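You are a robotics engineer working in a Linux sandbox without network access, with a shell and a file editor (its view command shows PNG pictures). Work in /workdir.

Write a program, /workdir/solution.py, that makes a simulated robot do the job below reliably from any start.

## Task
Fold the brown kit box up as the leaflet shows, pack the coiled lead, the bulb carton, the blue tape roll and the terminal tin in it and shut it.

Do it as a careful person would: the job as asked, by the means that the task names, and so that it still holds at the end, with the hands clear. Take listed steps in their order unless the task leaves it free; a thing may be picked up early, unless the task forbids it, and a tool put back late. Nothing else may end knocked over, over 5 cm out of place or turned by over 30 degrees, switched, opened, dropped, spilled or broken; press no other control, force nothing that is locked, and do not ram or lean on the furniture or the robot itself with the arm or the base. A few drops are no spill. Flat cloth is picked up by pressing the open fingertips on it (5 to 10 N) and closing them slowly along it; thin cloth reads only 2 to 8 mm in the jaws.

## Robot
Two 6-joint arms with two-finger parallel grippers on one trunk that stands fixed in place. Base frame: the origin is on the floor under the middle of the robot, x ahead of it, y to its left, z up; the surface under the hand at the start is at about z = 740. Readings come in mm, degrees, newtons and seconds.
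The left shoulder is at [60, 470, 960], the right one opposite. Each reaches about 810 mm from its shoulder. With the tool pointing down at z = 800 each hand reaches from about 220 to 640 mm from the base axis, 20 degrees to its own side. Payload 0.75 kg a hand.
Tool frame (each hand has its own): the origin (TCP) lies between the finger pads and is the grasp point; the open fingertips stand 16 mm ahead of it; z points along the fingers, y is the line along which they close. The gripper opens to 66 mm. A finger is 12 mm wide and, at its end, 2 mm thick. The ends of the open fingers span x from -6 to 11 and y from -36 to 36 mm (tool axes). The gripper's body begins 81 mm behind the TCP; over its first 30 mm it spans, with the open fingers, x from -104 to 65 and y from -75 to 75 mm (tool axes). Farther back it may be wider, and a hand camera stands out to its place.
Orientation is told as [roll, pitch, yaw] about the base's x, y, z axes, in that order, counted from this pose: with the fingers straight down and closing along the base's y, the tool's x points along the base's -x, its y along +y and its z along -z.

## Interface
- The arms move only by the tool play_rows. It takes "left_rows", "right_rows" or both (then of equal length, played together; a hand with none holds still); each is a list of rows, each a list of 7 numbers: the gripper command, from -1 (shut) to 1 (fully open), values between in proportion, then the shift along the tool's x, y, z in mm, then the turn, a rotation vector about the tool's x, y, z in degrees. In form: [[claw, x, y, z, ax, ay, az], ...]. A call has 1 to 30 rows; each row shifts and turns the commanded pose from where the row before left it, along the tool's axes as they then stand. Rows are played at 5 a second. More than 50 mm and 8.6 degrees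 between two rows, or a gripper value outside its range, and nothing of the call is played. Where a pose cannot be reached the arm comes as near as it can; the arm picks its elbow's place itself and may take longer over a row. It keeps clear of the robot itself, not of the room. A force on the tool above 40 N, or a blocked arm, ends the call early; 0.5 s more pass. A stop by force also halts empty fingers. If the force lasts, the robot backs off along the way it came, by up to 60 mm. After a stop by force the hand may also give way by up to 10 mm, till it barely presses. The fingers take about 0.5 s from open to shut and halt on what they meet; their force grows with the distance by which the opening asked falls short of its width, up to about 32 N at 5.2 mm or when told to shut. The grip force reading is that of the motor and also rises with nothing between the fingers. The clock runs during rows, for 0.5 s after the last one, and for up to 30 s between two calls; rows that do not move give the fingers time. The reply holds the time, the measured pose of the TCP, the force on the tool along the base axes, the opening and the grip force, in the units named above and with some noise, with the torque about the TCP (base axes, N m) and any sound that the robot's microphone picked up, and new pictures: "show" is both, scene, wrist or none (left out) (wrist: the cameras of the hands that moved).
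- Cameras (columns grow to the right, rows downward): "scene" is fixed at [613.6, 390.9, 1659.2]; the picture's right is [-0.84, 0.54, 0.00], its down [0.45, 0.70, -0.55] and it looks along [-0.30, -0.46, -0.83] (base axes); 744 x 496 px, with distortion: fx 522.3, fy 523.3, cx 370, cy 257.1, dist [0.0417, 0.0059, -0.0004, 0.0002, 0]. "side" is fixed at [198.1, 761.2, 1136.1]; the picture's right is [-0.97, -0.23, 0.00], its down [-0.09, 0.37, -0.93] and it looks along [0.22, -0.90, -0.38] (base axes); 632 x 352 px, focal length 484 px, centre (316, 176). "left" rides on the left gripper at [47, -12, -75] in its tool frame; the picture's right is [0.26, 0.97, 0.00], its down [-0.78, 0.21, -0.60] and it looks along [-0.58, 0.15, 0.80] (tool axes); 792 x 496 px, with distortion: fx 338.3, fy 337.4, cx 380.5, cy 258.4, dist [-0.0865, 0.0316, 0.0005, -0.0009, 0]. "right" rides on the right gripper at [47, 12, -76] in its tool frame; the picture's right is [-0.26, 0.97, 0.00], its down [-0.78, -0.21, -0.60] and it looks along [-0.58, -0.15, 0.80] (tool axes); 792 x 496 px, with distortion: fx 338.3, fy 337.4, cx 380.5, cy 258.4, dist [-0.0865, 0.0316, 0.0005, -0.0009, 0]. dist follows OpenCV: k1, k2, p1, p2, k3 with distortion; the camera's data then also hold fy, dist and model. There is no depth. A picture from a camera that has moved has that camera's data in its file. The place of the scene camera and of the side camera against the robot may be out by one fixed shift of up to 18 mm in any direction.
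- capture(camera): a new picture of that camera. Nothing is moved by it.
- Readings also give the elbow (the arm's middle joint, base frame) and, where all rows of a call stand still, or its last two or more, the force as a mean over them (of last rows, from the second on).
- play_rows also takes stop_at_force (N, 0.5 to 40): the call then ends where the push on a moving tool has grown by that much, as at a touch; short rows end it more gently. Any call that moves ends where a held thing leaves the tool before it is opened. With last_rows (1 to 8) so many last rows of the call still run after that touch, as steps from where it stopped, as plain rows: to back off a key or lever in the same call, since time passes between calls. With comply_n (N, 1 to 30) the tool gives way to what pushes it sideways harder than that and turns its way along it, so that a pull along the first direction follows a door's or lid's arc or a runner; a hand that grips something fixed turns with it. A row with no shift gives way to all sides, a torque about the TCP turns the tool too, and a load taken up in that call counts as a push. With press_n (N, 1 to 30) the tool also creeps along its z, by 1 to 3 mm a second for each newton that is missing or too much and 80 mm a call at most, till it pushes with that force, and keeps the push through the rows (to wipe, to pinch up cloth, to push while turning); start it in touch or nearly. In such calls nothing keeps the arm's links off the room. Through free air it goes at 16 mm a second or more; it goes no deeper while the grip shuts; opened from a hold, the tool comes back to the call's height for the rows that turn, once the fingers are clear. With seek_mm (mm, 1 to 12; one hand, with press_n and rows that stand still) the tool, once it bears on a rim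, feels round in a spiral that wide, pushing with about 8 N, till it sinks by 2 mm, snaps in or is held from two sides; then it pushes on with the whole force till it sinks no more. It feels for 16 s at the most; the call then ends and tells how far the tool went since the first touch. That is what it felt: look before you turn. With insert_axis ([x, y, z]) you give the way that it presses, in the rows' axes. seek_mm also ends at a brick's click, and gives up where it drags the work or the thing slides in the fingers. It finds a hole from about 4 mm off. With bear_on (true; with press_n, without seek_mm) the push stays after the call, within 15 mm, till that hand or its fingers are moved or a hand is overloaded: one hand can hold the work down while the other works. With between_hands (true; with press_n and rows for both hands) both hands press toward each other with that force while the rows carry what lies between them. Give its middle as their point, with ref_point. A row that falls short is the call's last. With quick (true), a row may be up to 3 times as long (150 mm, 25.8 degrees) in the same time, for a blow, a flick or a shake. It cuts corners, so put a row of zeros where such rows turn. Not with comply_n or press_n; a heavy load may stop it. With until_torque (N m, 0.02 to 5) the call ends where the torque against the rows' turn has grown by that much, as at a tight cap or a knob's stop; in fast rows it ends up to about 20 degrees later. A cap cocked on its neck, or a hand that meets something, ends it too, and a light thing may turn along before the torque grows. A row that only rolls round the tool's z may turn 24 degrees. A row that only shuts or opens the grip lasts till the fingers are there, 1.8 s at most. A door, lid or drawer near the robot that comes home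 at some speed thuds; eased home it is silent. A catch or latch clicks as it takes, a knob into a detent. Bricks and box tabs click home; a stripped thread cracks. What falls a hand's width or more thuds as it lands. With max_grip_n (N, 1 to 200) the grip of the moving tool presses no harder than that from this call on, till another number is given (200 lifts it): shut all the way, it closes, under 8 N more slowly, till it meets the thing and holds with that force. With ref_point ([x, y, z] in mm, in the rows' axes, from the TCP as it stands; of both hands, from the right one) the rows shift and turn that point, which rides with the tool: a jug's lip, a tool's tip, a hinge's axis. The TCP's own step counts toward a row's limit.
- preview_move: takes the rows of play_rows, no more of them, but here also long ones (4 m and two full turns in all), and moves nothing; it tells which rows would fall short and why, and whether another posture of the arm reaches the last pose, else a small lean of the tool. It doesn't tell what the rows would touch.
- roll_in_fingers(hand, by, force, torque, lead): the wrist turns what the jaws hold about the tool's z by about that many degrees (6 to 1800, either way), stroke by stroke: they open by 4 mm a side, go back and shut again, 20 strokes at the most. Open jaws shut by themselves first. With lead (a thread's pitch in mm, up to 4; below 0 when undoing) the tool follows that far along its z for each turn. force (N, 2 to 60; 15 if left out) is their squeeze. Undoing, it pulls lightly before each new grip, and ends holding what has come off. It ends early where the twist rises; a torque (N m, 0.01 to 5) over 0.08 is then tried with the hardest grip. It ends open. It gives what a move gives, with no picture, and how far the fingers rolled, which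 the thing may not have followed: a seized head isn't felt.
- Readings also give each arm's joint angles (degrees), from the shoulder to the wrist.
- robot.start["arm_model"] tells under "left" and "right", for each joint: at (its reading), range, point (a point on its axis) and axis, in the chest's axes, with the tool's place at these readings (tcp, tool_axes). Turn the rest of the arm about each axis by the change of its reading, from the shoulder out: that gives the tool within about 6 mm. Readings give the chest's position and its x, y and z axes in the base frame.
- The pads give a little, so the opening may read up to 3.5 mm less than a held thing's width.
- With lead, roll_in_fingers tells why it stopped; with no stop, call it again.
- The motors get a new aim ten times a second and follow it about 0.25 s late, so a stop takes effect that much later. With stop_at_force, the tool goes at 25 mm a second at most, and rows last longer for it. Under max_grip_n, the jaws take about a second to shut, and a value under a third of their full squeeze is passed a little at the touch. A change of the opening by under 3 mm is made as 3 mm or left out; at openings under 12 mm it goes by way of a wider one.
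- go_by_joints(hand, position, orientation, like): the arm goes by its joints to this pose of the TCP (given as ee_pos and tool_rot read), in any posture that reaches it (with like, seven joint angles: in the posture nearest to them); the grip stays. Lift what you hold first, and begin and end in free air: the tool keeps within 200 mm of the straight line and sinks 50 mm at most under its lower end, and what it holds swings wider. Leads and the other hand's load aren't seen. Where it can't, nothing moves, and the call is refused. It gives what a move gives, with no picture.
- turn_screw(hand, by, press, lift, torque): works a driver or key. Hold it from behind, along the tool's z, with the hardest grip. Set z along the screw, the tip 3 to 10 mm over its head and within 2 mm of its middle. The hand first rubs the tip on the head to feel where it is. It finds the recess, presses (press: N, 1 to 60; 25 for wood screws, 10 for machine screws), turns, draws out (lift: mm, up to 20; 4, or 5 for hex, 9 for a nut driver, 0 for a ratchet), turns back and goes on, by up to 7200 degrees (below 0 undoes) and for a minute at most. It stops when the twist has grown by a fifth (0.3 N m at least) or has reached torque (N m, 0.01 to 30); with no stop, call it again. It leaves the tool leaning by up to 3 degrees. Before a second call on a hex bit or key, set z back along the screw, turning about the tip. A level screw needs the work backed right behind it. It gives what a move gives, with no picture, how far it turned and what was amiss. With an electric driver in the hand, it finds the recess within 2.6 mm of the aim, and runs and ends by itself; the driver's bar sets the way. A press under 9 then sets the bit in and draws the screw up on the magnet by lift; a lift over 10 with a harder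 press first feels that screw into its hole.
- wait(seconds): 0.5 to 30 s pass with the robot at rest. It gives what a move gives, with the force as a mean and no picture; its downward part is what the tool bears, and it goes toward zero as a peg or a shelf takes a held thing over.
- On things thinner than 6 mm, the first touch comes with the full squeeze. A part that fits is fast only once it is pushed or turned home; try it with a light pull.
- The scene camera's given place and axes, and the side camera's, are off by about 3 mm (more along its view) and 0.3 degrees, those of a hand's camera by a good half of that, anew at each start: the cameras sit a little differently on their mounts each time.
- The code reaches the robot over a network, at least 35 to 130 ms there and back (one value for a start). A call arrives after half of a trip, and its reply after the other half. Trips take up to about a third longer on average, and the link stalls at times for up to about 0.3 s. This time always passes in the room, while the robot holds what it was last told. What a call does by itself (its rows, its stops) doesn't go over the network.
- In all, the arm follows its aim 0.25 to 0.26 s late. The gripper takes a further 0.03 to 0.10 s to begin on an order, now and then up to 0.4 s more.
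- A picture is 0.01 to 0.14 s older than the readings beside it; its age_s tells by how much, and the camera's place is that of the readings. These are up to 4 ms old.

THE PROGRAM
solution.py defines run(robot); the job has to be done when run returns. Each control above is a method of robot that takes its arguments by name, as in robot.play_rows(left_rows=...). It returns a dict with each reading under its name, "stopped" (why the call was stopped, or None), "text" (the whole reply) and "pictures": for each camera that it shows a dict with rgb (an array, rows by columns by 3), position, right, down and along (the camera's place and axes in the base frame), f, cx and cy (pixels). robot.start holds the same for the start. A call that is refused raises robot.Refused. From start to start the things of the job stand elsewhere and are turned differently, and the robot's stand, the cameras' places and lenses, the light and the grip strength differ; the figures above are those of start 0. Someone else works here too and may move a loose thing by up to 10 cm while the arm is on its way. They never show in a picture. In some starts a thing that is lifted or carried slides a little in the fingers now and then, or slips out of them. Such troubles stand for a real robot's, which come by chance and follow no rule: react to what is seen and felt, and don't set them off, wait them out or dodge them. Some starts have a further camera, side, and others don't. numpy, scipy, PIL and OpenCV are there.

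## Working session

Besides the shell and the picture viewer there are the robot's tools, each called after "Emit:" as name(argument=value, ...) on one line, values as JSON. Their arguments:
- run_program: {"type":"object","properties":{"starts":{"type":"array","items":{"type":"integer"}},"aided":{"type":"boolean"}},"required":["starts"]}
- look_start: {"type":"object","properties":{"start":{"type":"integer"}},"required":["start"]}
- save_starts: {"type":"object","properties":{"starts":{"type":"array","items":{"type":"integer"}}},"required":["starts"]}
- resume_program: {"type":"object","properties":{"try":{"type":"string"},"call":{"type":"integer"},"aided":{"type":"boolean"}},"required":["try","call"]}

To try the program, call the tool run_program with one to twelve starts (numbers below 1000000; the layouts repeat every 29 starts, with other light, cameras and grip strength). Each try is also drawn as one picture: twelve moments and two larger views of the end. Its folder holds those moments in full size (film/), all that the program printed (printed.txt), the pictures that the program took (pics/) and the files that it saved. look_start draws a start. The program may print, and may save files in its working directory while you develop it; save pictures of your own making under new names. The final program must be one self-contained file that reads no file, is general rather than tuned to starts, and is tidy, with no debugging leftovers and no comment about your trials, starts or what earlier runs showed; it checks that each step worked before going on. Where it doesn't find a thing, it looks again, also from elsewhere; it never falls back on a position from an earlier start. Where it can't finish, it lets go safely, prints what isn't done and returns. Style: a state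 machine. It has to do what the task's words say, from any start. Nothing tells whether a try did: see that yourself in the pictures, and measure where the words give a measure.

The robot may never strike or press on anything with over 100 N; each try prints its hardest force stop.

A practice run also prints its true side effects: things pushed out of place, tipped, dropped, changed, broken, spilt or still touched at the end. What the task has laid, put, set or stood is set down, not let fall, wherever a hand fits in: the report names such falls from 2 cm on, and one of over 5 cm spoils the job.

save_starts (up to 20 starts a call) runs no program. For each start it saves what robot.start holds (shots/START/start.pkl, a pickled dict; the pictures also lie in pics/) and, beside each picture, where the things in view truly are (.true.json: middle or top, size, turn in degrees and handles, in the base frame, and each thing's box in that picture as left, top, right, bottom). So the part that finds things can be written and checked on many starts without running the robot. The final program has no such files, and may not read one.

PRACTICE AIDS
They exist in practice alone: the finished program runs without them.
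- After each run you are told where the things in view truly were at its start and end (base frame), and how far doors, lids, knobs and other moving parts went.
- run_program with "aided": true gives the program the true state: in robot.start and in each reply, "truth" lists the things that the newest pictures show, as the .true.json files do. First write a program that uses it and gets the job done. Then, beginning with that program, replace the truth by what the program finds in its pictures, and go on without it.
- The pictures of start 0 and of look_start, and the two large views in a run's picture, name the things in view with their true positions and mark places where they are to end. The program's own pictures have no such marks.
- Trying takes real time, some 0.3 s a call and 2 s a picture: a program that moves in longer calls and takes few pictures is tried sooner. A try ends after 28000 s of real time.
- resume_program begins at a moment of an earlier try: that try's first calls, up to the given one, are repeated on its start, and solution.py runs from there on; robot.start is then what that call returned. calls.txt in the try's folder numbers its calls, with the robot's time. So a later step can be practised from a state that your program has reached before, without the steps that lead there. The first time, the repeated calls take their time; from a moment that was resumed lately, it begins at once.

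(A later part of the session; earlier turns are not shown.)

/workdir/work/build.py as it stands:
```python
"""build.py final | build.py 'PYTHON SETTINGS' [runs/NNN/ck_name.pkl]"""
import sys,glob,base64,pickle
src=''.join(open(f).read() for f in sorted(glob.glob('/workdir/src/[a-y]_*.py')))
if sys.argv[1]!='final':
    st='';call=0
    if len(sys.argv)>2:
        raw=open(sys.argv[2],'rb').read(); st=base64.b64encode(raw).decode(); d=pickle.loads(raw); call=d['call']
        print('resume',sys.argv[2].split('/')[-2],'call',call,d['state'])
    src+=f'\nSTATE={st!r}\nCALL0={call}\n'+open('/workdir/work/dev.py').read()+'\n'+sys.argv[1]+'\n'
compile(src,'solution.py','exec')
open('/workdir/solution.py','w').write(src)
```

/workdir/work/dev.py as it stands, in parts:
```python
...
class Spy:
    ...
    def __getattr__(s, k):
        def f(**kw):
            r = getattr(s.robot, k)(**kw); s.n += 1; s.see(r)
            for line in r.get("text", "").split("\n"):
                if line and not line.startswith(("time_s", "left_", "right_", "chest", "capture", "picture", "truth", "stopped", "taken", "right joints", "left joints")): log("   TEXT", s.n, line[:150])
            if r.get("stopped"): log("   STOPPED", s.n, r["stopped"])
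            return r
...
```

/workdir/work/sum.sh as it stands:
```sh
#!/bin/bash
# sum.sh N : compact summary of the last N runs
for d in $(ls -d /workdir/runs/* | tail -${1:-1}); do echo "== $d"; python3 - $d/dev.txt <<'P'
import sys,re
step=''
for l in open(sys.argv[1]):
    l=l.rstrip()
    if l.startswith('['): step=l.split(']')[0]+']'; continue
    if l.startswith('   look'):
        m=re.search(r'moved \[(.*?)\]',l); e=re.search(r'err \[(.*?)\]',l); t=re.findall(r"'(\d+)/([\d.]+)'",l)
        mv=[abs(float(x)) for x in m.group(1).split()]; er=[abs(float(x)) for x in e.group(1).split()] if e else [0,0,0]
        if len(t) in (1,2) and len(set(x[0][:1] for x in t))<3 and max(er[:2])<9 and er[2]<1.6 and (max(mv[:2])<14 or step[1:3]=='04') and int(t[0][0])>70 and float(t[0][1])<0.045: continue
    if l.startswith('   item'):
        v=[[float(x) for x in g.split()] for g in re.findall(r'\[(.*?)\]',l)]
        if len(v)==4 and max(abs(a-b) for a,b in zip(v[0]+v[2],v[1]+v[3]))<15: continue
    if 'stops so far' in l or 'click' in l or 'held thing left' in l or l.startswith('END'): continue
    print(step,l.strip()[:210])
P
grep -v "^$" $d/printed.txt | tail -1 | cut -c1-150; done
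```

```bash
cd /workdir; bash work/sum.sh 6; for d in $(ls -d runs/* | tail -6); do echo $d; grep "crease_front.catch.pinch\|crease_front |\|lead_ear_in |\|fold_ear.pinch" $d/trace.txt | cut -c1-110; grep -A1 "^\[09\|^\[10" $d/dev.txt | grep look | cut -c1-170; done
```

```text
== /workdir/runs/081_start117
[01 @4 9s] cal 6 [ 2.5  2.  -0. ] [-1.  -0.1 -0.4  3.4  1.6 -1.1] [ 0.4  0.3 -0.1 -1.1  0.2  1. ]
[02 @27 74s] edge [241.1   0.    0.1] lead [ -6.9 -11.3] carton [-2.3 -2.2] roll [-2.2 -2.6] tin [-2.  -1.8] 1340
[05 @144 245s] tipped 120 slide [ 0.5 -1.3 -0.3] tilt 22 err [-2.5 -2.3  0.4] 22
== /workdir/runs/081_start123
[01 @4 9s] cal 6 [-1.8 -1.4  0.3] [-2.   0.2 -0.3  5.6  0.3  1.6] [-1.   0.1 -0.   3.7 -1.2 -2.4]
[02 @27 73s] edge [245.8   0.    0.2] lead [ 2.3 -4.6] carton [2.7 0.8] roll [1.9 0.2] tin [ 2.6 -0.4] 1295
[05 @104 206s] tipped 120 slide [-0.2 -2.1  0.8] tilt 21 err [ 2.3  0.6 -0.3] 21
== /workdir/runs/081_start14
[01 @4 9s] cal 4 [ 5.2 -1.8 -0.2] [ 1.3  1.  -1.1 -6.6  4.2  5. ] [ 0.3  0.   0.3 -0.7  0.3 -0.2]
[01 @4 9s] TROUBLE 26 the pictures of the flat box don't agree ['calibrate_arms']
[01_1 @29 86s] cal 5 [ 5.9 -2.5  0. ] [ 1.3 -0.5  1.2 -6.3  3.2  5.6] [ 0.5 -0.1  0.3 -0.7  0.3 -0.3]
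[02 @51 146s] edge [287.8   0.    0.3] lead [-12.   -4.3] carton [-12.2   7.6] roll [-7.8  1.5] tin [-5.   4.9] 892
[03 @59 167s] item coiled lead [414.  113.7] true [426. 118.] -> [400.1 409.5] true [416. 403.]
[04 @118 251s] look 126: moved [ 0.2 -0.5  0.2] err [ 6.1 -3.   0.2] ['127/0.066', '290/0.008'] |
[05 @156 319s] tipped 123 slide [ 1.4 -0.4  0.2] tilt 21 err [-8.5  8.5  0.6] 21
calibrate the arms: the pictures of the flat box don't agree
== /workdir/runs/081_start18
[01 @8 17s] cal 6 [-5.1  1.8 -1.1] [ 1.4  0.3 -0.5 -2.4 -1.8  1. ] [-1.3 -0.2  0.2  1.8  0.6  0.7]
[02 @30 77s] edge [246.3   0.   -0.7] lead [-6.7  4.9] carton [ 0.6 -1.1] roll [-0.4 -4.2] tin [ 8.4 -2.7] 972
[05 @132 239s] tipped 120 slide [ 0.  -0.7 -0.3] tilt 21 err [ 3.1 -1.1 -0.8] 21
== /workdir/runs/081_start24
[01 @4 9s] cal 6 [-2.1 -4.1  0.3] [-0.8 -0.2  0.2  1.2 -0.   0.1] [ 0.  -0.1 -0.2  1.2 -1.7 -2. ]
[02 @26 73s] edge [295.5   0.    0.5] lead [-2.7  3.5] carton [0.4 3.6] roll [0.8 2.1] tin [3.8 4.2] 1011
[05 @113 212s] tipped 131 slide [-2.3 -1.6 -0. ] tilt 22 err [3.5 3.3 0.5] 22
== /workdir/runs/081_start28
[00 @0 0s] TEXT 1 head pan, tilt: [-13.0, 43.2]
[00 @0 0s] TEXT 3 head pan, tilt: [-13.0, 43.2]
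[01 @4 9s] TEXT 5 head pan, tilt: [-13.0, 43.2]
[01 @4 9s] TEXT 6 head pan, tilt: [-13.0, 43.2]
[01 @4 9s] TEXT 8 head pan, tilt: [-13.0, 43.2]
[01 @4 9s] TEXT 10 head pan, tilt: [-13.0, 43.2]
[01 @4 9s] TEXT 12 head pan, tilt: [-13.0, 43.2]
[01 @4 9s] TEXT 14 head pan, tilt: [-13.0, 43.2]
[01 @4 9s] TEXT 16 head pan, tilt: [-13.0, 43.2]
[01 @4 9s] TEXT 17 head pan, tilt: [-13.0, 43.2]
[01 @4 9s] TEXT 19 head pan, tilt: [-13.0, 43.2]
[01 @4 9s] TEXT 21 head pan, tilt: [-13.0, 43.2]
[01 @4 9s] TEXT 23 head pan, tilt: [-13.0, 43.2]
[01 @4 9s] TEXT 25 head pan, tilt: [-13.0, 43.2]
[01 @4 9s] cal 5 [ 3.   0.  -0.6] [ 1.3  0.5 -0.5 -3.6  0.3  2.2] [-0.5 -0.1 -0.   0.1  1.8  2.2]
[02 @26 72s] TEXT 27 head pan, tilt: [-13.0, 43.2]
[02 @26 72s] TEXT 29 head pan, tilt: [-13.0, 43.2]
[02 @26 72s] TEXT 31 head pan, tilt: [-13.0, 43.2]
[02 @26 72s] TEXT 33 head pan, tilt: [-13.0, 43.2]
[02 @26 72s] edge [340.9   0.   -0.3] lead [ -3.5 -10.1] carton [ 0.1 -1.2] roll [-1.  -1.4] tin [-6.8 -0.2] 599
[03 @34 93s] TEXT 35 head pan, tilt: [-13.0, 43.2]
[03 @34 93s] TEXT 36 head pan, tilt: [-13.0, 43.2]
[03 @34 93s] TEXT 38 head pan, tilt: [-13.0, 43.2]
[03 @34 93s] TEXT 39 head pan, tilt: [-13.0, 43.2]
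[03 @34 93s] TEXT 41 head pan, tilt: [-13.0, 43.2]
[03 @34 93s] TEXT 42 head pan, tilt: [-13.0, 43.2]
[03 @34 93s] TEXT 43 head pan, tilt: [-13.0, 43.2]
[03 @34 93s] TEXT 44 head pan, tilt: [-13.0, 43.2]
[03 @34 93s] TEXT 45 head pan, tilt: [-13.0, 43.2]
[03 @34 93s] TEXT 46 head pan, tilt: [-13.0, 43.2]
[03 @34 93s] TEXT 47 head pan, tilt: [-13.0, 43.2]
[03 @34 93s] TEXT 48 head pan, tilt: [-13.0, 43.2]
[03 @34 93s] TEXT 49 head pan, tilt: [-13.0, 43.2]
[03 @34 93s] TEXT 50 head pan, tilt: [-13.0, 43.2]
[03 @34 93s] TEXT 51 head pan, tilt: [-13.0, 43.2]
[03 @34 93s] TEXT 53 head pan, tilt: [-13.0, 43.2]
[03 @34 93s] TEXT 54 head pan, tilt: [-13.0, 43.2]
[03 @34 93s] TEXT 55 head pan, tilt: [-13.0, 43.2]
[03 @34 93s] TEXT 56 head pan, tilt: [-13.0, 43.2]
[03 @34 93s] TEXT 57 head pan, tilt: [-13.0, 43.2]
[03 @34 93s] TEXT 58 head pan, tilt: [-13.0, 43.2]
[03 @34 93s] TEXT 59 head pan, tilt: [-13.0, 43.2]
[03 @34 93s] TEXT 61 head pan, tilt: [-13.0, 43.2]
[03 @34 93s] TEXT 62 head pan, tilt: [-13.0, 43.2]
[03 @34 93s] TEXT 63 head pan, tilt: [-13.0, 43.2]
[03 @34 93s] TEXT 64 head pan, tilt: [-13.0, 43.2]
[03 @34 93s] TEXT 65 head pan, tilt: [-13.0, 43.2]
[03 @34 93s] TEXT 66 head pan, tilt: [-13.0, 43.2]
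[03 @34 93s] TEXT 67 head pan, tilt: [-13.0, 43.2]
[03 @34 93s] TEXT 68 head pan, tilt: [-13.0, 43.2]
[03 @34 93s] TEXT 69 head pan, tilt: [-13.0, 43.2]
[03 @34 93s] TEXT 70 head pan, tilt: [-13.0, 43.2]
[03 @34 93s] TEXT 71 head pan, tilt: [-13.0, 43.2]
[03 @34 93s] TEXT 72 head pan, tilt: [-13.0, 43.2]
[03 @34 93s] TEXT 73 head pan, tilt: [-13.0, 43.2]
[03 @34 93s] TEXT 74 head pan, tilt: [-13.0, 43.2]
[03 @34 93s] TEXT 75 head pan, tilt: [-13.0, 43.2]
[03 @34 93s] TEXT 76 head pan, tilt: [-13.0, 43.2]
[04 @77 151s] TEXT 78 head pan, tilt: [-13.0, 43.2]
[04 @77 151s] TEXT 80 head pan, tilt: [-13.0, 43.2]
[04 @77 151s] TEXT 82 head pan, tilt: [-13.0, 43.2]
[04 @77 151s] TEXT 83 head pan, tilt: [-13.0, 43.2]
[04 @77 151s] TEXT 84 head pan, tilt: [-13.0, 43.2]
[04 @77 151s] TEXT 85 head pan, tilt: [-13.0, 43.2]
[04 @77 151s] TEXT 86 head pan, tilt: [-13.0, 43.2]
[04 @77 151s] TEXT 87 head pan, tilt: [-13.0, 43.2]
[04 @77 151s] TEXT 88 head pan, tilt: [-13.0, 43.2]
[04 @77 151s] TEXT 89 head pan, tilt: [-13.0, 43.2]
[04 @77 151s] TEXT 90 head pan, tilt: [-13.0, 43.2]
[04 @77 151s] TEXT 91 head pan, tilt: [-13.0, 43.2]
[04 @77 151s] TEXT 92 head pan, tilt: [-13.0, 43.2]
[04 @77 151s] TEXT 93 head pan, tilt: [-13.0, 43.2]
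[04 @77 151s] TEXT 94 head pan, tilt: [-13.0, 43.2]
[04 @77 151s] TEXT 95 head pan, tilt: [-13.0, 43.2]
[04 @77 151s] TEXT 97 head pan, tilt: [-13.0, 43.2]
[05 @98 188s] TEXT 99 head pan, tilt: [-13.0, 43.2]
[05 @98 188s] TEXT 100 head pan, tilt: [-13.0, 43.2]
[05 @98 188s] TEXT 101 head pan, tilt: [-13.0, 43.2]
[05 @98 188s] TEXT 102 head pan, tilt: [-13.0, 43.2]
[05 @98 188s] TEXT 103 head pan, tilt: [-13.0, 43.2]
[05 @98 188s] TEXT 104 head pan, tilt: [-13.0, 43.2]
[05 @98 188s] TEXT 105 head pan, tilt: [-13.0, 43.2]
[05 @98 188s] tipped 121 slide [-1.  -0.7 -0.3] tilt 24 err [-1.4  0.2  0. ] 25
[05 @98 188s] TEXT 107 head pan, tilt: [-13.0, 43.2]
[05 @98 188s] TEXT 108 head pan, tilt: [-13.0, 43.2]
[05 @98 188s] TEXT 109 head pan, tilt: [-13.0, 43.2]
[05 @98 188s] TEXT 110 head pan, tilt: [-13.0, 43.2]
[05 @98 188s] TEXT 111 head pan, tilt: [-13.0, 43.2]
[05 @98 188s] TEXT 112 head pan, tilt: [-13.0, 43.2]
[06 @112 222s] TEXT 113 head pan, tilt: [-13.0, 43.2]
[06 @112 222s] TEXT 114 head pan, tilt: [-13.0, 43.2]
[06 @112 222s] TEXT 116 head pan, tilt: [-13.0, 43.2]
[06 @112 222s] TEXT 117 head pan, tilt: [-13.0, 43.2]
[06 @112 222s] TEXT 118 head pan, tilt: [-13.0, 43.2]
[06 @112 222s] TEXT 119 head pan, tilt: [-13.0, 43.2]
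[06 @112 222s] TEXT 120 head pan, tilt: [-13.0, 43.2]
[06 @112 222s] TEXT 121 head pan, tilt: [-13.0, 43.2]
[06 @112 222s] TEXT 122 head pan, tilt: [-13.0, 43.2]
[06 @112 222s] TEXT 123 head pan, tilt: [-13.0, 43.2]
[06 @112 222s] TEXT 124 head pan, tilt: [-13.0, 43.2]
[07 @125 248s] TEXT 126 head pan, tilt: [-13.0, 43.2]
[07 @125 248s] TEXT 127 head pan, tilt: [-13.0, 43.2]
[07 @125 248s] TEXT 129 head pan, tilt: [-13.0, 43.2]
[07 @125 248s] TEXT 130 head pan, tilt: [-13.0, 43.2]
[07 @125 248s] TEXT 131 head pan, tilt: [-13.0, 43.2]
[07 @125 248s] TEXT 132 head pan, tilt: [-13.0, 43.2]
[07 @125 248s] TEXT 133 head pan, tilt: [-13.0, 43.2]
[07 @125 248s] TEXT 134 head pan, tilt: [-13.0, 43.2]
[07 @125 248s] TEXT 135 head pan, tilt: [-13.0, 43.2]
[07 @125 248s] TEXT 136 head pan, tilt: [-13.0, 43.2]
[07 @125 248s] TEXT 137 head pan, tilt: [-13.0, 43.2]
[07 @125 248s] TEXT 138 head pan, tilt: [-13.0, 43.2]
[08 @139 279s] TEXT 140 head pan, tilt: [-13.0, 43.2]
[08 @139 279s] TEXT 141 head pan, tilt: [-13.0, 43.2]
[08 @139 279s] TEXT 143 head pan, tilt: [-13.0, 43.2]
[08 @139 279s] TEXT 144 head pan, tilt: [-13.0, 43.2]
[08 @139 279s] TEXT 145 head pan, tilt: [-13.0, 43.2]
[08 @139 279s] TEXT 147 head pan, tilt: [-13.0, 43.2]
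[08 @139 279s] TEXT 149 head pan, tilt: [-13.0, 43.2]
[08 @139 279s] TEXT 150 head pan, tilt: [-13.0, 43.2]
[08 @139 279s] TEXT 151 head pan, tilt: [-13.0, 43.2]
[08 @139 279s] TEXT 152 head pan, tilt: [-13.0, 43.2]
[08 @139 279s] TEXT 153 head pan, tilt: [-13.0, 43.2]
[08 @139 279s] TEXT 154 head pan, tilt: [-13.0, 43.2]
[08 @139 279s] TEXT 155 head pan, tilt: [-13.0, 43.2]
[08 @139 279s] TEXT 156 head pan, tilt: [-13.0, 43.2]
[08 @139 279s] TEXT 157 head pan, tilt: [-13.0, 43.2]
[08 @139 279s] TEXT 158 head pan, tilt: [-13.0, 43.2]
[08 @139 279s] TEXT 159 head pan, tilt: [-13.0, 43.2]
[08 @139 279s] TEXT 160 head pan, tilt: [-13.0, 43.2]
[08 @139 279s] TEXT 161 head pan, tilt: [-13.0, 43.2]
[08 @139 279s] TEXT 162 head pan, tilt: [-13.0, 43.2]
[08 @139 279s] TEXT 163 head pan, tilt: [-13.0, 43.2]
[08 @139 279s] TEXT 164 head pan, tilt: [-13.0, 43.2]
[08 @139 279s] TEXT 165 head pan, tilt: [-13.0, 43.2]
[08 @139 279s] TEXT 166 head pan, tilt: [-13.0, 43.2]
[08 @139 279s] TEXT 167 head pan, tilt: [-13.0, 43.2]
[08 @139 279s] TEXT 168 head pan, tilt: [-13.0, 43.2]
[08 @139 279s] TEXT 169 head pan, tilt: [-13.0, 43.2]
[08 @139 279s] TEXT 170 head pan, tilt: [-13.0, 43.2]
[08 @139 279s] TEXT 171 head pan, tilt: [-13.0, 43.2]
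[08 @139 279s] TEXT 172 head pan, tilt: [-13.0, 43.2]
[08 @139 279s] TEXT 173 head pan, tilt: [-13.0, 43.2]
[08 @139 279s] TEXT 174 head pan, tilt: [-13.0, 43.2]
[08 @139 279s] TEXT 175 head pan, tilt: [-13.0, 43.2]
[08 @139 279s] TEXT 177 head pan, tilt: [-13.0, 43.2]
[09 @178 367s] TEXT 179 head pan, tilt: [-13.0, 43.2]
[09 @178 367s] TEXT 180 head pan, tilt: [-13.0, 43.2]
[09 @178 367s] TEXT 181 head pan, tilt: [-13.0, 43.2]
[09 @178 367s] TEXT 182 head pan, tilt: [-13.0, 43.2]
[09 @178 367s] TEXT 183 head pan, tilt: [-13.0, 43.2]
[09 @178 367s] TEXT 184 head pan, tilt: [-13.0, 43.2]
[09 @178 367s] TEXT 185 head pan, tilt: [-13.0, 43.2]
[09 @178 367s] TEXT 186 head pan, tilt: [-13.0, 43.2]
[09 @178 367s] TEXT 187 head pan, tilt: [-13.0, 43.2]
[09 @178 367s] TEXT 188 head pan, tilt: [-13.0, 43.2]
[09 @178 367s] TEXT 189 head pan, tilt: [-13.0, 43.2]
[09 @178 367s] TEXT 190 head pan, tilt: [-13.0, 43.2]
[09 @178 367s] TEXT 191 head pan, tilt: [-13.0, 43.2]
[09 @178 367s] TEXT 192 head pan, tilt: [-13.0, 43.2]
[09 @178 367s] TEXT 193 head pan, tilt: [-13.0, 43.2]
[09 @178 367s] TEXT 194 head pan, tilt: [-13.0, 43.2]
[09 @178 367s] TEXT 195 head pan, tilt: [-13.0, 43.2]
[09 @178 367s] TEXT 196 head pan, tilt: [-13.0, 43.2]
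[09 @178 367s] TEXT 197 head pan, tilt: [-13.0, 43.2]
[09 @178 367s] TEXT 198 head pan, tilt: [-13.0, 43.2]
[09 @178 367s] TEXT 199 head pan, tilt: [-13.0, 43.2]
[09 @178 367s] TEXT 200 head pan, tilt: [-13.0, 43.2]
[09 @178 367s] TEXT 201 head pan, tilt: [-13.0, 43.2]
[09 @178 367s] TEXT 202 head pan, tilt: [-13.0, 43.2]
[09 @178 367s] TEXT 203 head pan, tilt: [-13.0, 43.2]
[09 @178 367s] TEXT 204 head pan, tilt: [-13.0, 43.2]
[09 @178 367s] TEXT 205 head pan, tilt: [-13.0, 43.2]
[09 @178 367s] TEXT 206 head pan, tilt: [-13.0, 43.2]
[09 @178 367s] TEXT 207 head pan, tilt: [-13.0, 43.2]
[09 @178 367s] TEXT 208 head pan, tilt: [-13.0, 43.2]
[09 @178 367s] TEXT 209 head pan, tilt: [-13.0, 43.2]
[09 @178 367s] TEXT 210 head pan, tilt: [-13.0, 43.2]
[09 @178 367s] TEXT 211 head pan, tilt: [-13.0, 43.2]
[09 @178 367s] TEXT 212 head pan, tilt: [-13.0, 43.2]
[09 @178 367s] TEXT 213 head pan, tilt: [-13.0, 43.2]
[09 @178 367s] TEXT 214 head pan, tilt: [-13.0, 43.2]
[09 @178 367s] TEXT 215 head pan, tilt: [-13.0, 43.2]
[09 @178 367s] TEXT 216 head pan, tilt: [-13.0, 43.2]
[09 @178 367s] TEXT 217 head pan, tilt: [-13.0, 43.2]
[09 @178 367s] TEXT 218 head pan, tilt: [-13.0, 43.2]
[09 @178 367s] TEXT 219 head pan, tilt: [-13.0, 43.2]
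[09 @178 367s] TEXT 220 head pan, tilt: [-13.0, 43.2]
[09 @178 367s] TEXT 221 head pan, tilt: [-13.0, 43.2]
[09 @178 367s] TEXT 222 head pan, tilt: [-13.0, 43.2]
[09 @178 367s] TEXT 223 head pan, tilt: [-13.0, 43.2]
[09 @178 367s] TEXT 224 head pan, tilt: [-13.0, 43.2]
[09 @178 367s] TEXT 225 head pan, tilt: [-13.0, 43.2]
[09 @178 367s] TEXT 226 head pan, tilt: [-13.0, 43.2]
[09 @178 367s] TEXT 227 head pan, tilt: [-13.0, 43.2]
[09 @178 367s] TEXT 229 head pan, tilt: [-13.0, 43.2]
[10 @230 491s] TEXT 231 head pan, tilt: [-13.0, 43.2]
[10 @230 491s] TEXT 232 head pan, tilt: [-13.0, 43.2]
[10 @230 491s] TEXT 233 head pan, tilt: [-13.0, 43.2]
[10 @230 491s] TEXT 234 head pan, tilt: [-13.0, 43.2]
[10 @230 491s] TEXT 235 head pan, tilt: [-13.0, 43.2]
[10 @230 491s] TEXT 236 head pan, tilt: [-13.0, 43.2]
[10 @230 491s] TEXT 237 head pan, tilt: [-13.0, 43.2]
[10 @230 491s] TEXT 238 head pan, tilt: [-13.0, 43.2]
[10 @230 491s] TEXT 239 head pan, tilt: [-13.0, 43.2]
[10 @230 491s] TEXT 240 head pan, tilt: [-13.0, 43.2]
[10 @230 491s] TEXT 241 head pan, tilt: [-13.0, 43.2]
[10 @230 491s] TEXT 242 head pan, tilt: [-13.0, 43.2]
[10 @230 491s] TEXT 243 head pan, tilt: [-13.0, 43.2]
[10 @230 491s] TEXT 244 head pan, tilt: [-13.0, 43.2]
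[10 @230 491s] TEXT 245 head pan, tilt: [-13.0, 43.2]
[10 @230 491s] TEXT 246 head pan, tilt: [-13.0, 43.2]
[10 @230 491s] TEXT 247 head pan, tilt: [-13.0, 43.2]
[10 @230 491s] TEXT 248 head pan, tilt: [-13.0, 43.2]
[10 @230 491s] TEXT 249 head pan, tilt: [-13.0, 43.2]
[10 @230 491s] TEXT 250 head pan, tilt: [-13.0, 43.2]
[10 @230 491s] TEXT 251 head pan, tilt: [-13.0, 43.2]
[10 @230 491s] TEXT 252 head pan, tilt: [-13.0, 43.2]
[10 @230 491s] TEXT 253 head pan, tilt: [-13.0, 43.2]
[10 @230 491s] TEXT 254 head pan, tilt: [-13.0, 43.2]
[10 @230 491s] TEXT 255 head pan, tilt: [-13.0, 43.2]
[10 @230 491s] TEXT 256 head pan, tilt: [-13.0, 43.2]
[10 @230 491s] TEXT 257 head pan, tilt: [-13.0, 43.2]
[10 @230 491s] TEXT 258 head pan, tilt: [-13.0, 43.2]
[10 @230 491s] TEXT 260 head pan, tilt: [-13.0, 43.2]
runs/081_start117
  158 crease_front.catch.pinch.grip | F [ -19.  -136.2   31.1] m[1.  0.4 1.2] w1.8
  159 crease_front | F [ -29.2 -138.     2.5] m[-4.2  0.8  0.9] w1.8 | B [103.6  53.1  22.7] m[-1.3  1.2 -0.3]
  253 fold_ears.fold_ear.lead_ear_in | F [ -86.2 -110.4    3.8] m[1.7 1.3 0.7] w65.8
  255 fold_ears.fold_ear.lead_ear_in | F [ -63.8 -124.8    2.2] m[ 0.1 -0.3  0.4] w14.0
  258 fold_ears.fold_ear.pinch.grip | F [ -72.5 -118.4   29.4] m[-1.3  0.2  0.4] w1.4
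  276 fold_ears.fold_ear.lead_ear_in | F [  87.1 -110.8    4.1] m[-0.9  0.9  1. ] w65.5
  278 fold_ears.fold_ear.lead_ear_in | F [  64.8 -124.1    2.7] m[0.9 0.4 0.8] w14.3
  282 fold_ears.fold_ear.pinch.grip | F [  71.1 -118.8   30. ] m[-0.1 -0.2  0.9] w1.4
  308 fold_ears.fold_ear.pinch.grip | B [-104.2  118.1   31. ] m[-1.  -0.5  3.1] w1.4
  317 fold_ears.fold_ear.pinch.grip | B [102.1 118.2  27.9] m[-1.1 -0.4  0. ] w1.4
   look 294: moved [-2.9 -1.5 -0.4] err [ 2.4  2.3 -0.1] ['342/0.008'] | Sf=89 Sn=88 EfF=82 EnF=81 EfB=-29 EnB=-13 top=15
   look 329: moved [-2.4  1.4 -0.7] err [3.  1.8 0.2] ['333/0.009'] | Sf=88 Sn=88 EfF=82 EnF=81 EfB=90 EnB=85 top=15
runs/081_start123
  117 crease_front.catch.pinch.grip | F [ -20.6 -135.4   29.8] m[-0.5  1.2 -0.1] w2.2
  118 crease_front | F [ -26.9 -136.4    3.5] m[-1.9  2.4  1.9] w2.2 | B [99.  53.4 22.3] m[-2.1  2.5 -0.7] w0
  200 fold_ears.fold_ear.lead_ear_in | F [ -86.8 -113.9    3.9] m[ 1.2 -2.2  0.8] w65.9
  202 fold_ears.fold_ear.lead_ear_in | F [ -65.2 -124.3    2.6] m[-1.3  0.1  0.8] w13.3
  208 fold_ears.fold_ear.pinch.grip | F [ -71.6 -119.4   29.6] m[-0.4 -0.8  0.5] w1.4
  224 fold_ears.fold_ear.lead_ear_in | F [  86.5 -110.7    3.9] m[-1.4  1.   0.7] w65.5
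  226 fold_ears.fold_ear.lead_ear_in | F [  65.9 -123.4    2.8] m[2.1 1.  1. ] w13.7
  229 fold_ears.fold_ear.pinch.grip | F [  70.  -117.7   28.3] m[-1.2  0.9 -0.7] w1.4
  248 fold_ears.fold_ear.pinch.grip | B [-104.8  118.3   29.6] m[-1.6 -0.3  1.7] w1.4
  257 fold_ears.fold_ear.pinch.grip | B [102.3 119.1  28.2] m[-1.   0.5  0.2] w1.4
   look 241: moved [-3.  -2.  -0.3] err [-2.6 -0.7  0.1] ['325/0.007'] | Sf=88 Sn=87 EfF=82 EnF=81 EfB=-18 EnB=-12 top=15
   look 269: moved [-2.9  2.1 -0.5] err [-2.4 -0.4  0.6] ['326/0.008'] | Sf=88 Sn=88 EfF=82 EnF=81 EfB=89 EnB=88 top=15
runs/081_start14
  167 crease_front.catch.pinch.grip | F [ -19.9 -134.9   31.8] m[0.1 1.7 1.5] w3.6
  168 crease_front | F [ -28.4 -133.8    7.7] m[-3.4  5.   6.1] w5.3 | B [111.1  51.7  22.2] m[ 2.3  1.7 -0.8]
  268 fold_ears.fold_ear.lead_ear_in | F [ -88.9 -110.     5.7] m[-1.   1.8  2.6] w65.9
  270 fold_ears.fold_ear.lead_ear_in | F [ -64.9 -123.8    4.3] m[-1.   0.7  2.4] w13.5
  279 fold_ears.fold_ear.pinch.grip | F [ -72.  -117.9   28.3] m[-0.8  0.7 -0.8] w1.3
  297 fold_ears.fold_ear.lead_ear_in | F [  86.5 -109.7    5.6] m[-1.5  2.   2.5] w65.7
  299 fold_ears.fold_ear.lead_ear_in | F [  65.7 -123.2    3.6] m[1.9 1.3 1.8] w13.9
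  302 fold_ears.fold_ear.pinch.grip | F [  71.8 -119.1   30. ] m[ 0.6 -0.5  1. ] w1.3
  322 fold_ears.fold_ear.pinch.grip | B [-104.5  120.1   26.9] m[-1.3  1.5 -1. ] w1.3
  332 fold_ears.fold_ear.pinch.grip | B [102.4 119.7  26.5] m[-0.8  1.2 -1.5] w1.3
   look 314: moved [-7.5  0.6 -1.6] err [ 7.9 -8.2  1.4] ['277/0.009'] | Sf=87 Sn=88 EfF=81 EnF=78 EfB=-32 EnB=-41 front=5 top=15
   look 344: moved [-3.6  3.9 -2.8] err [ 7.6 -7.   0.6] ['251/0.009'] | Sf=84 Sn=87 EfF=81 EnF=78 EfB=86 EnB=86 front=5 top=15
runs/081_start18
  143 crease_front.catch.pinch.grip | F [ -19.9 -134.3   30.5] m[0.1 2.3 0.3] w4.0
  144 crease_front | F [ -26.2 -136.1    4.9] m[-1.2  2.7  3.3] w4.6 | B [97.9 52.  21.3] m[-1.8  1.  -1.7] w0
  228 fold_ears.fold_ear.lead_ear_in | F [ -89.7 -111.6    3.6] m[-1.7  0.1  0.4] w66.0
  230 fold_ears.fold_ear.lead_ear_in | F [ -65.3 -125.4    1.6] m[-1.4 -1.  -0.3] w13.9
  233 fold_ears.fold_ear.pinch.grip | F [ -72.  -118.7   29.6] m[-0.8 -0.1  0.6] w1.5
  247 fold_ears.fold_ear.lead_ear_in | F [  87.4 -110.3    4.3] m[-0.6  1.4  1.1] w66.0
  249 fold_ears.fold_ear.lead_ear_in | F [  66.3 -123.4    2. ] m[2.5 1.1 0.1] w13.2
  252 fold_ears.fold_ear.pinch.grip | F [  70.4 -117.8   29.9] m[-0.8  0.8  0.9] w1.5
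  271 fold_ears.fold_ear.pinch.grip | B [-103.6  119.    26.6] m[-0.3  0.4 -1.4] w1.5
  281 fold_ears.fold_ear.pinch.grip | B [103.  119.1  26.8] m[-0.2  0.5 -1.2] w1.8
   look 264: moved [-3.3 -0.8  0. ] err [-2.6  1.5 -0.3] ['373/0.007'] | Sn=87 Sf=89 EnF=80 EfF=82 EnB=-13 EfB=-39 top=15
   look 293: moved [-2.9  2.9 -1. ] err [-2.6  1.3 -0.3] ['349/0.008'] | Sn=89 Sf=86 EnF=80 EfF=82 EnB=85 EfB=88 top=15
runs/081_start24
  125 crease_front.catch.pinch.grip | F [ -19.9 -135.5   29.5] m[-0.   1.1 -1.2] w2.0
  126 crease_front | F [ -27.8 -135.8    3.4] m[-2.8  3.   1.8] w1.8 | B [110.2  52.2  22.1] m[ 0.7  0.5 -0.9]
  216 fold_ears.fold_ear.lead_ear_in | F [ -89.  -110.3    4.2] m[-1.   1.4  1. ] w66.0
  218 fold_ears.fold_ear.lead_ear_in | F [ -66.1 -125.8    2.7] m[-2.3 -1.4  0.8] w14.0
  224 fold_ears.fold_ear.pinch.grip | F [ -73.9 -119.7   31.7] m[-2.7 -1.1  2.7] w1.5
  239 fold_ears.fold_ear.lead_ear_in | F [  88.2 -112.6    4.4] m[ 0.2 -0.9  1.3] w66.0
  241 fold_ears.fold_ear.lead_ear_in | F [  65.3 -125.1    2.7] m[ 1.5 -0.7  0.9] w13.5
  244 fold_ears.fold_ear.pinch.grip | F [  69.4 -116.5   28.9] m[-1.8  2.1 -0.1] w1.2
  263 fold_ears.fold_ear.pinch.grip | B [-103.7  118.5   30.4] m[-0.5 -0.1  2.4] w1.2
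  273 fold_ears.fold_ear.pinch.grip | B [100.9 120.9  26.6] m[-2.3  2.3 -1.3] w1.5
   look 256: moved [-6.  -1.5 -0.1] err [-2.1 -4.1  0.4] ['362/0.008'] | Sf=89 Sn=87 EfF=83 EnF=79 EfB=-45 EnB=-17 top=14
   look 285: moved [-3.8  1.4 -0.6] err [-1.8 -3.7  0.7] ['347/0.008'] | Sf=88 Sn=88 EfF=82 EnF=79 EfB=89 EnB=85 top=15
runs/081_start28
  109 crease_front.catch.pinch.grip | F [ -21.1 -134.8   31.8] m[-1.2  1.8  1.1] w1.9
  110 crease_front | F [ -28.6 -137.9    4.6] m[-3.6  0.9  3. ] w1.9 | B [109.5  51.9  20.5] m[ 1.   0.7 -2.5]
  192 fold_ears.fold_ear.lead_ear_in | F [ -88.5 -111.8    3.6] m[-0.5 -0.1  0.5] w65.9
  194 fold_ears.fold_ear.lead_ear_in | F [ -64.  -126.5    1.7] m[-0.1 -2.  -0.2] w14.4
  198 fold_ears.fold_ear.pinch.grip | F [ -71.6 -119.3   30. ] m[-0.4 -0.7  0.9] w1.5
  213 fold_ears.fold_ear.lead_ear_in | F [  88.  -112.8    3.6] m[ 0.  -1.   0.5] w65.9
  215 fold_ears.fold_ear.lead_ear_in | F [  65.6 -124.8    2.1] m[ 1.8 -0.3  0.2] w14.1
  218 fold_ears.fold_ear.pinch.grip | F [  70.8 -117.4   29.4] m[-0.4  1.2  0.4] w1.5
  238 fold_ears.fold_ear.pinch.grip | B [-103.4  118.8   27.1] m[-0.2  0.2 -0.8] w1.5
  249 fold_ears.fold_ear.pinch.grip | B [103.1 118.9  27.8] m[-0.1  0.3 -0.1] w1.5
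```

```bash
cd /workdir; sed -i 's/"stopped", "taken",/"stopped", "taken", "head pan",/' work/dev.py; python3 work/build.py final; cp -r src work/src_e48; awk 'length>130' solution.py | head; python3 -m pyflakes solution.py 2>/dev/null | head; grep -c "" solution.py; grep -n "DEV\|pickle\|open(" solution.py
```

```text
1684
```

Emit:
run_program(starts=[128,129,130,131,132,145,146,147,148,149,150,151])

```text
start 128: the program ran to its end; ended at 1288 s after 594 calls; force stops 0; side effects: none; picture: runs/082_start128/film.png
truly, at the start (base frame, mm): brown kit box middle [450.0, -6.0, 741.0], turned 175.0 degrees; coiled lead middle [327.0, 243.0, 750.0], turned 127.0 degrees; brown kit box inside top [450.0, -7.0, 742.0], turned 175.0 degrees; bulb carton middle [474.0, 239.0, 754.0], turned -19.0 degrees; blue tape roll middle [606.0, 195.0, 749.0], turned 130.0 degrees; terminal tin middle [328.0, -427.0, 750.0], turned -106.0 degrees; brown kit box inner wall middle [464.0, 163.0, 741.0], turned to -0.0 degrees (shut 90.0, open 0.0); brown kit box wall top middle [462.0, 135.0, 741.0], turned to -0.0 degrees (shut 90.0, open 0.0); brown kit box right front ear middle [347.0, 115.0, 741.0], turned to -0.0 degrees (shut 90.0, open 0.0); brown kit box right back ear middle [328.0, -107.0, 741.0], turned to 0.0 degrees (shut 90.0, open 0.0); brown kit box front wall middle [459.0, 106.0, 741.0], turned to -0.0 degrees (shut 90.0, open 0.0); brown kit box right side middle [338.0, 4.0, 741.0], turned to -0.0 degrees (shut 90.0, open 0.0); brown kit box right lid wing middle [329.0, -220.0, 741.0], turned to 0.0 degrees (shut 90.0, open 0.0); brown kit box back wall middle [440.0, -117.0, 741.0], turned to -0.0 degrees (shut 90.0,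 open 0.0); brown kit box left front ear middle [571.0, 96.0, 741.0], turned to -0.0 degrees (shut 90.0, open 0.0); brown kit box lid middle [431.0, -225.0, 741.0], turned to 0.0 degrees (shut 90.0, open 0.0)
truly, at the end (base frame, mm): brown kit box middle [381.0, 7.0, 741.0], turned -177.0 degrees; coiled lead middle [409.0, 40.0, 753.0], turned 78.0 degrees; brown kit box inside top [381.0, 6.0, 742.0], turned -177.0 degrees; bulb carton middle [340.0, 38.0, 756.0], turned -87.0 degrees; blue tape roll middle [416.0, -30.0, 752.0], turned -103.0 degrees; terminal tin middle [349.0, -36.0, 753.0], turned 157.0 degrees; brown kit box wall top middle [377.0, 90.0, 794.0], turned to 92.1 degrees (shut 90.0, open 0.0); brown kit box front wall middle [377.0, 93.0, 768.0], turned to 89.5 degrees (shut 90.0, open 0.0); brown kit box lid flap middle [378.0, 84.0, 771.0], turned to 85.8 degrees (shut 90.0, open 0.0); brown kit box inner wall middle [378.0, 88.0, 768.0], turned to 88.3 degrees (shut 90.0, open 0.0); brown kit box right front ear middle [320.0, 88.0, 768.0], turned to 89.6 degrees (shut 90.0, open 0.0); brown kit box left front ear middle [434.0, 93.0, 767.0], turned to 89.6 degrees (shut 90.0, open 0.0); brown kit box lid middle [381.0, 1.0, 793.0], turned to 92.7 degrees (shut 90.0, open 0.0); brown kit box back wall middle [385.0, -79.0, 768.0], turned to 87.7 degrees (shut 90.0, open 0.0); brown kit box right back ear middle [327.0, -78.0, 767.0], turned to 89.5 degrees (shut 90.0, open 0.0); brown kit box right lid wing middle [299.0, 1.0, 773.0], turned to 90.6 degrees (shut 90.0, open 0.0)
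truly, parts that move: brown kit box inner wall turns from 90 (shut) to 0 (open) degrees: -0 at the start, -3.7 to 108.2 on the way, 88.3 at the end; brown kit box wall top turns from 90 (shut) to 0 (open) degrees: -0 at the start, -1.6 to 98.7 on the way, 92.1 at the end; brown kit box right front ear turns from 90 (shut) to 0 (open) degrees: -0 at the start, -39.2 to 139.8 on the way, 89.6 at the end; brown kit box right back ear turns from 90 (shut) to 0 (open) degrees: 0 at the start, -39.2 to 143.4 on the way, 89.5 at the end; brown kit box front wall turns from 90 (shut) to 0 (open) degrees: -0 at the start, -1 to 90.5 on the way, 89.5 at the end; brown kit box right side turns from 90 (shut) to 0 (open) degrees: -0 at the start, -10.9 to 150.7 on the way, 89.7 at the end; brown kit box right lid wing turns from 90 (shut) to 0 (open) degrees: 0 at the start, 0 to 152.7 on the way, 90.6 at the end; brown kit box back wall turns from 90 (shut) to 0 (open) degrees: -0 at the start, -0.6 to 88.7 on the way, 87.7 at the end

start 129: the program ran to its end; ended at 1337 s after 631 calls; force stops 0; side effects: none; picture: runs/082_start129/film.png
truly, at the start (base frame, mm): brown kit box middle [369.0, -23.0, 741.0], turned 164.0 degrees; coiled lead middle [321.0, 221.0, 750.0], turned -133.0 degrees; brown kit box inside top [368.0, -24.0, 742.0], turned 164.0 degrees; bulb carton middle [486.0, 324.0, 754.0], turned -127.0 degrees; blue tape roll middle [628.0, 218.0, 749.0], turned 144.0 degrees; terminal tin middle [506.0, -420.0, 750.0], turned -24.0 degrees; brown kit box back wall middle [338.0, -131.0, 741.0], turned to -0.0 degrees (shut 90.0, open 0.0); brown kit box right back ear middle [230.0, -99.0, 741.0], turned to 0.0 degrees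 (shut 90.0, open 0.0); brown kit box left back ear middle [446.0, -161.0, 741.0], turned to 0.0 degrees (shut 90.0, open 0.0); brown kit box lid middle [308.0, -234.0, 741.0], turned to -0.0 degrees (shut 90.0, open 0.0); brown kit box right front ear middle [292.0, 116.0, 741.0], turned to -0.0 degrees (shut 90.0, open 0.0); brown kit box right side middle [260.0, 8.0, 741.0], turned to -0.0 degrees (shut 90.0, open 0.0); brown kit box left side middle [477.0, -54.0, 741.0], turned to -0.0 degrees (shut 90.0, open 0.0); brown kit box inner wall middle [415.0, 140.0, 741.0], turned to -0.0 degrees (shut 90.0, open 0.0); brown kit box wall top middle [408.0, 113.0, 741.0], turned to -0.0 degrees (shut 90.0, open 0.0); brown kit box right lid wing middle [208.0, -209.0, 741.0], turned to 0.0 degrees (shut 90.0, open 0.0)
truly, at the end (base frame, mm): brown kit box middle [386.0, 1.0, 741.0], turned -180.0 degrees; coiled lead middle [416.0, 26.0, 753.0], turned 180.0 degrees; brown kit box inside top [386.0, 0.0, 742.0], turned -180.0 degrees; bulb carton middle [348.0, 31.0, 756.0], turned 90.0 degrees; blue tape roll middle [416.0, -36.0, 752.0], turned 77.0 degrees; terminal tin middle [351.0, -37.0, 753.0], turned -120.0 degrees; brown kit box wall top middle [385.0, 84.0, 794.0], turned to 88.7 degrees (shut 90.0, open 0.0); brown kit box lid flap middle [385.0, 77.0, 774.0], turned to 87.0 degrees (shut 90.0, open 0.0); brown kit box front wall middle [385.0, 87.0, 768.0], turned to 89.5 degrees (shut 90.0, open 0.0); brown kit box right front ear middle [328.0, 84.0, 768.0], turned to 89.6 degrees (shut 90.0, open 0.0); brown kit box inner wall middle [385.0, 81.0, 768.0], turned to 91.8 degrees (shut 90.0, open 0.0); brown kit box left front ear middle [442.0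, 84.0, 767.0], turned to 89.6 degrees (shut 90.0, open 0.0); brown kit box lid middle [386.0, -5.0, 795.0], turned to 91.4 degrees (shut 90.0, open 0.0); brown kit box back wall middle [386.0, -86.0, 768.0], turned to 87.6 degrees (shut 90.0, open 0.0); brown kit box right back ear middle [328.0, -82.0, 768.0], turned to 89.5 degrees (shut 90.0, open 0.0); brown kit box right lid wing middle [303.0, -2.0, 775.0], turned to 89.8 degrees (shut 90.0, open 0.0)
truly, parts that move: brown kit box back wall turns from 90 (shut) to 0 (open) degrees: -0 at the start, -0.5 to 90.5 on the way, 87.6 at the end; brown kit box right back ear turns from 90 (shut) to 0 (open) degrees: 0 at the start, -22.7 to 144.6 on the way, 89.5 at the end; brown kit box left back ear turns from 90 (shut) to 0 (open) degrees: 0 at the start, -31.5 to 147.4 on the way, 89.5 at the end; brown kit box lid turns from 90 (shut) to 0 (open) degrees: -0 at the start, -1.4 to 91.4 on the way, 91.4 at the end; brown kit box right front ear turns from 90 (shut) to 0 (open) degrees: -0 at the start, -18.7 to 140.5 on the way, 89.6 at the end; brown kit box right side turns from 90 (shut) to 0 (open) degrees: -0 at the start, -9.5 to 144.2 on the way, 89.2 at the end; brown kit box left side turns from 90 (shut) to 0 (open) degrees: -0 at the start, -0 to 149.2 on the way, 89.8 at the end; brown kit box inner wall turns from 90 (shut) to 0 (open) degrees: -0 at the start, -3.7 to 108.4 on the way, 91.8 at the end

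start 130: the program ran to its end; ended at 1377 s after 648 calls; force stops 0; side effects: none; picture: runs/082_start130/film.png
truly, at the start (base frame, mm): brown kit box middle [448.0, -132.0, 741.0], turned 159.0 degrees; coiled lead middle [426.0, 118.0, 750.0], turned 132.0 degrees; brown kit box inside top [448.0, -133.0, 742.0], turned 159.0 degrees; bulb carton middle [449.0, 233.0, 754.0], turned -30.0 degrees; blue tape roll middle [529.0, 129.0, 749.0], turned -43.0 degrees; terminal tin middle [507.0, -480.0, 750.0], turned -83.0 degrees; brown kit box right front ear middle [384.0, 13.0, 741.0], turned to -0.0 degrees (shut 90.0, open 0.0); brown kit box inner wall middle [510.0, 27.0, 741.0], turned to -0.0 degrees (shut 90.0, open 0.0); brown kit box wall top middle [499.0, 0.0, 741.0], turned to -0.0 degrees (shut 90.0, open 0.0); brown kit box right back ear middle [303.0, -195.0, 741.0], turned to 0.0 degrees (shut 90.0, open 0.0); brown kit box front wall middle [489.0, -27.0, 741.0], turned to -0.0 degrees (shut 90.0, open 0.0); brown kit box right side middle [343.0, -91.0, 741.0], turned to -0.0 degrees (shut 90.0, open 0.0); brown kit box back wall middle [408.0, -236.0, 741.0], turned to -0.0 degrees (shut 90.0, open 0.0); brown kit box right lid wing middle [272.0, -302.0, 741.0], turned to 0.0 degrees (shut 90.0, open 0.0); brown kit box lid middle [369.0, -336.0, 741.0], turned to -0.0 degrees (shut 90.0, open 0.0); brown kit box left back ear middle [513.0, -276.0, 741.0], turned to 0.0 degrees (shut 90.0, open 0.0)
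truly, at the end (base frame, mm): brown kit box middle [384.0, -7.0, 741.0], turned 180.0 degrees; coiled lead middle [418.0, 18.0, 753.0], turned 88.0 degrees; brown kit box inside top [384.0, -8.0, 742.0], turned 180.0 degrees; bulb carton middle [350.0, 20.0, 756.0], turned -90.0 degrees; blue tape roll middle [417.0, -42.0, 752.0], turned -97.0 degrees; terminal tin middle [349.0, -53.0, 753.0], turned -172.0 degrees; brown kit box wall top middle [385.0, 76.0, 794.0], turned to 85.2 degrees (shut 90.0, open 0.0); brown kit box lid flap middle [385.0, 69.0, 772.0], turned to 87.1 degrees (shut 90.0, open 0.0); brown kit box front wall middle [385.0, 79.0, 768.0], turned to 89.5 degrees (shut 90.0, open 0.0); brown kit box right front ear middle [327.0, 76.0, 768.0], turned to 89.6 degrees (shut 90.0, open 0.0); brown kit box inner wall middle [385.0, 73.0, 768.0], turned to 94.5 degrees (shut 90.0, open 0.0); brown kit box left front ear middle [442.0, 76.0, 767.0], turned to 89.6 degrees (shut 90.0, open 0.0); brown kit box lid middle [384.0, -13.0, 794.0], turned to 92.2 degrees (shut 90.0, open 0.0); brown kit box back wall middle [384.0, -94.0, 768.0], turned to 87.6 degrees (shut 90.0, open 0.0); brown kit box right back ear middle [326.0, -90.0, 768.0], turned to 89.5 degrees (shut 90.0, open 0.0); brown kit box right lid wing middle [302.0, -9.0, 773.0], turned to 89.2 degrees (shut 90.0, open 0.0)
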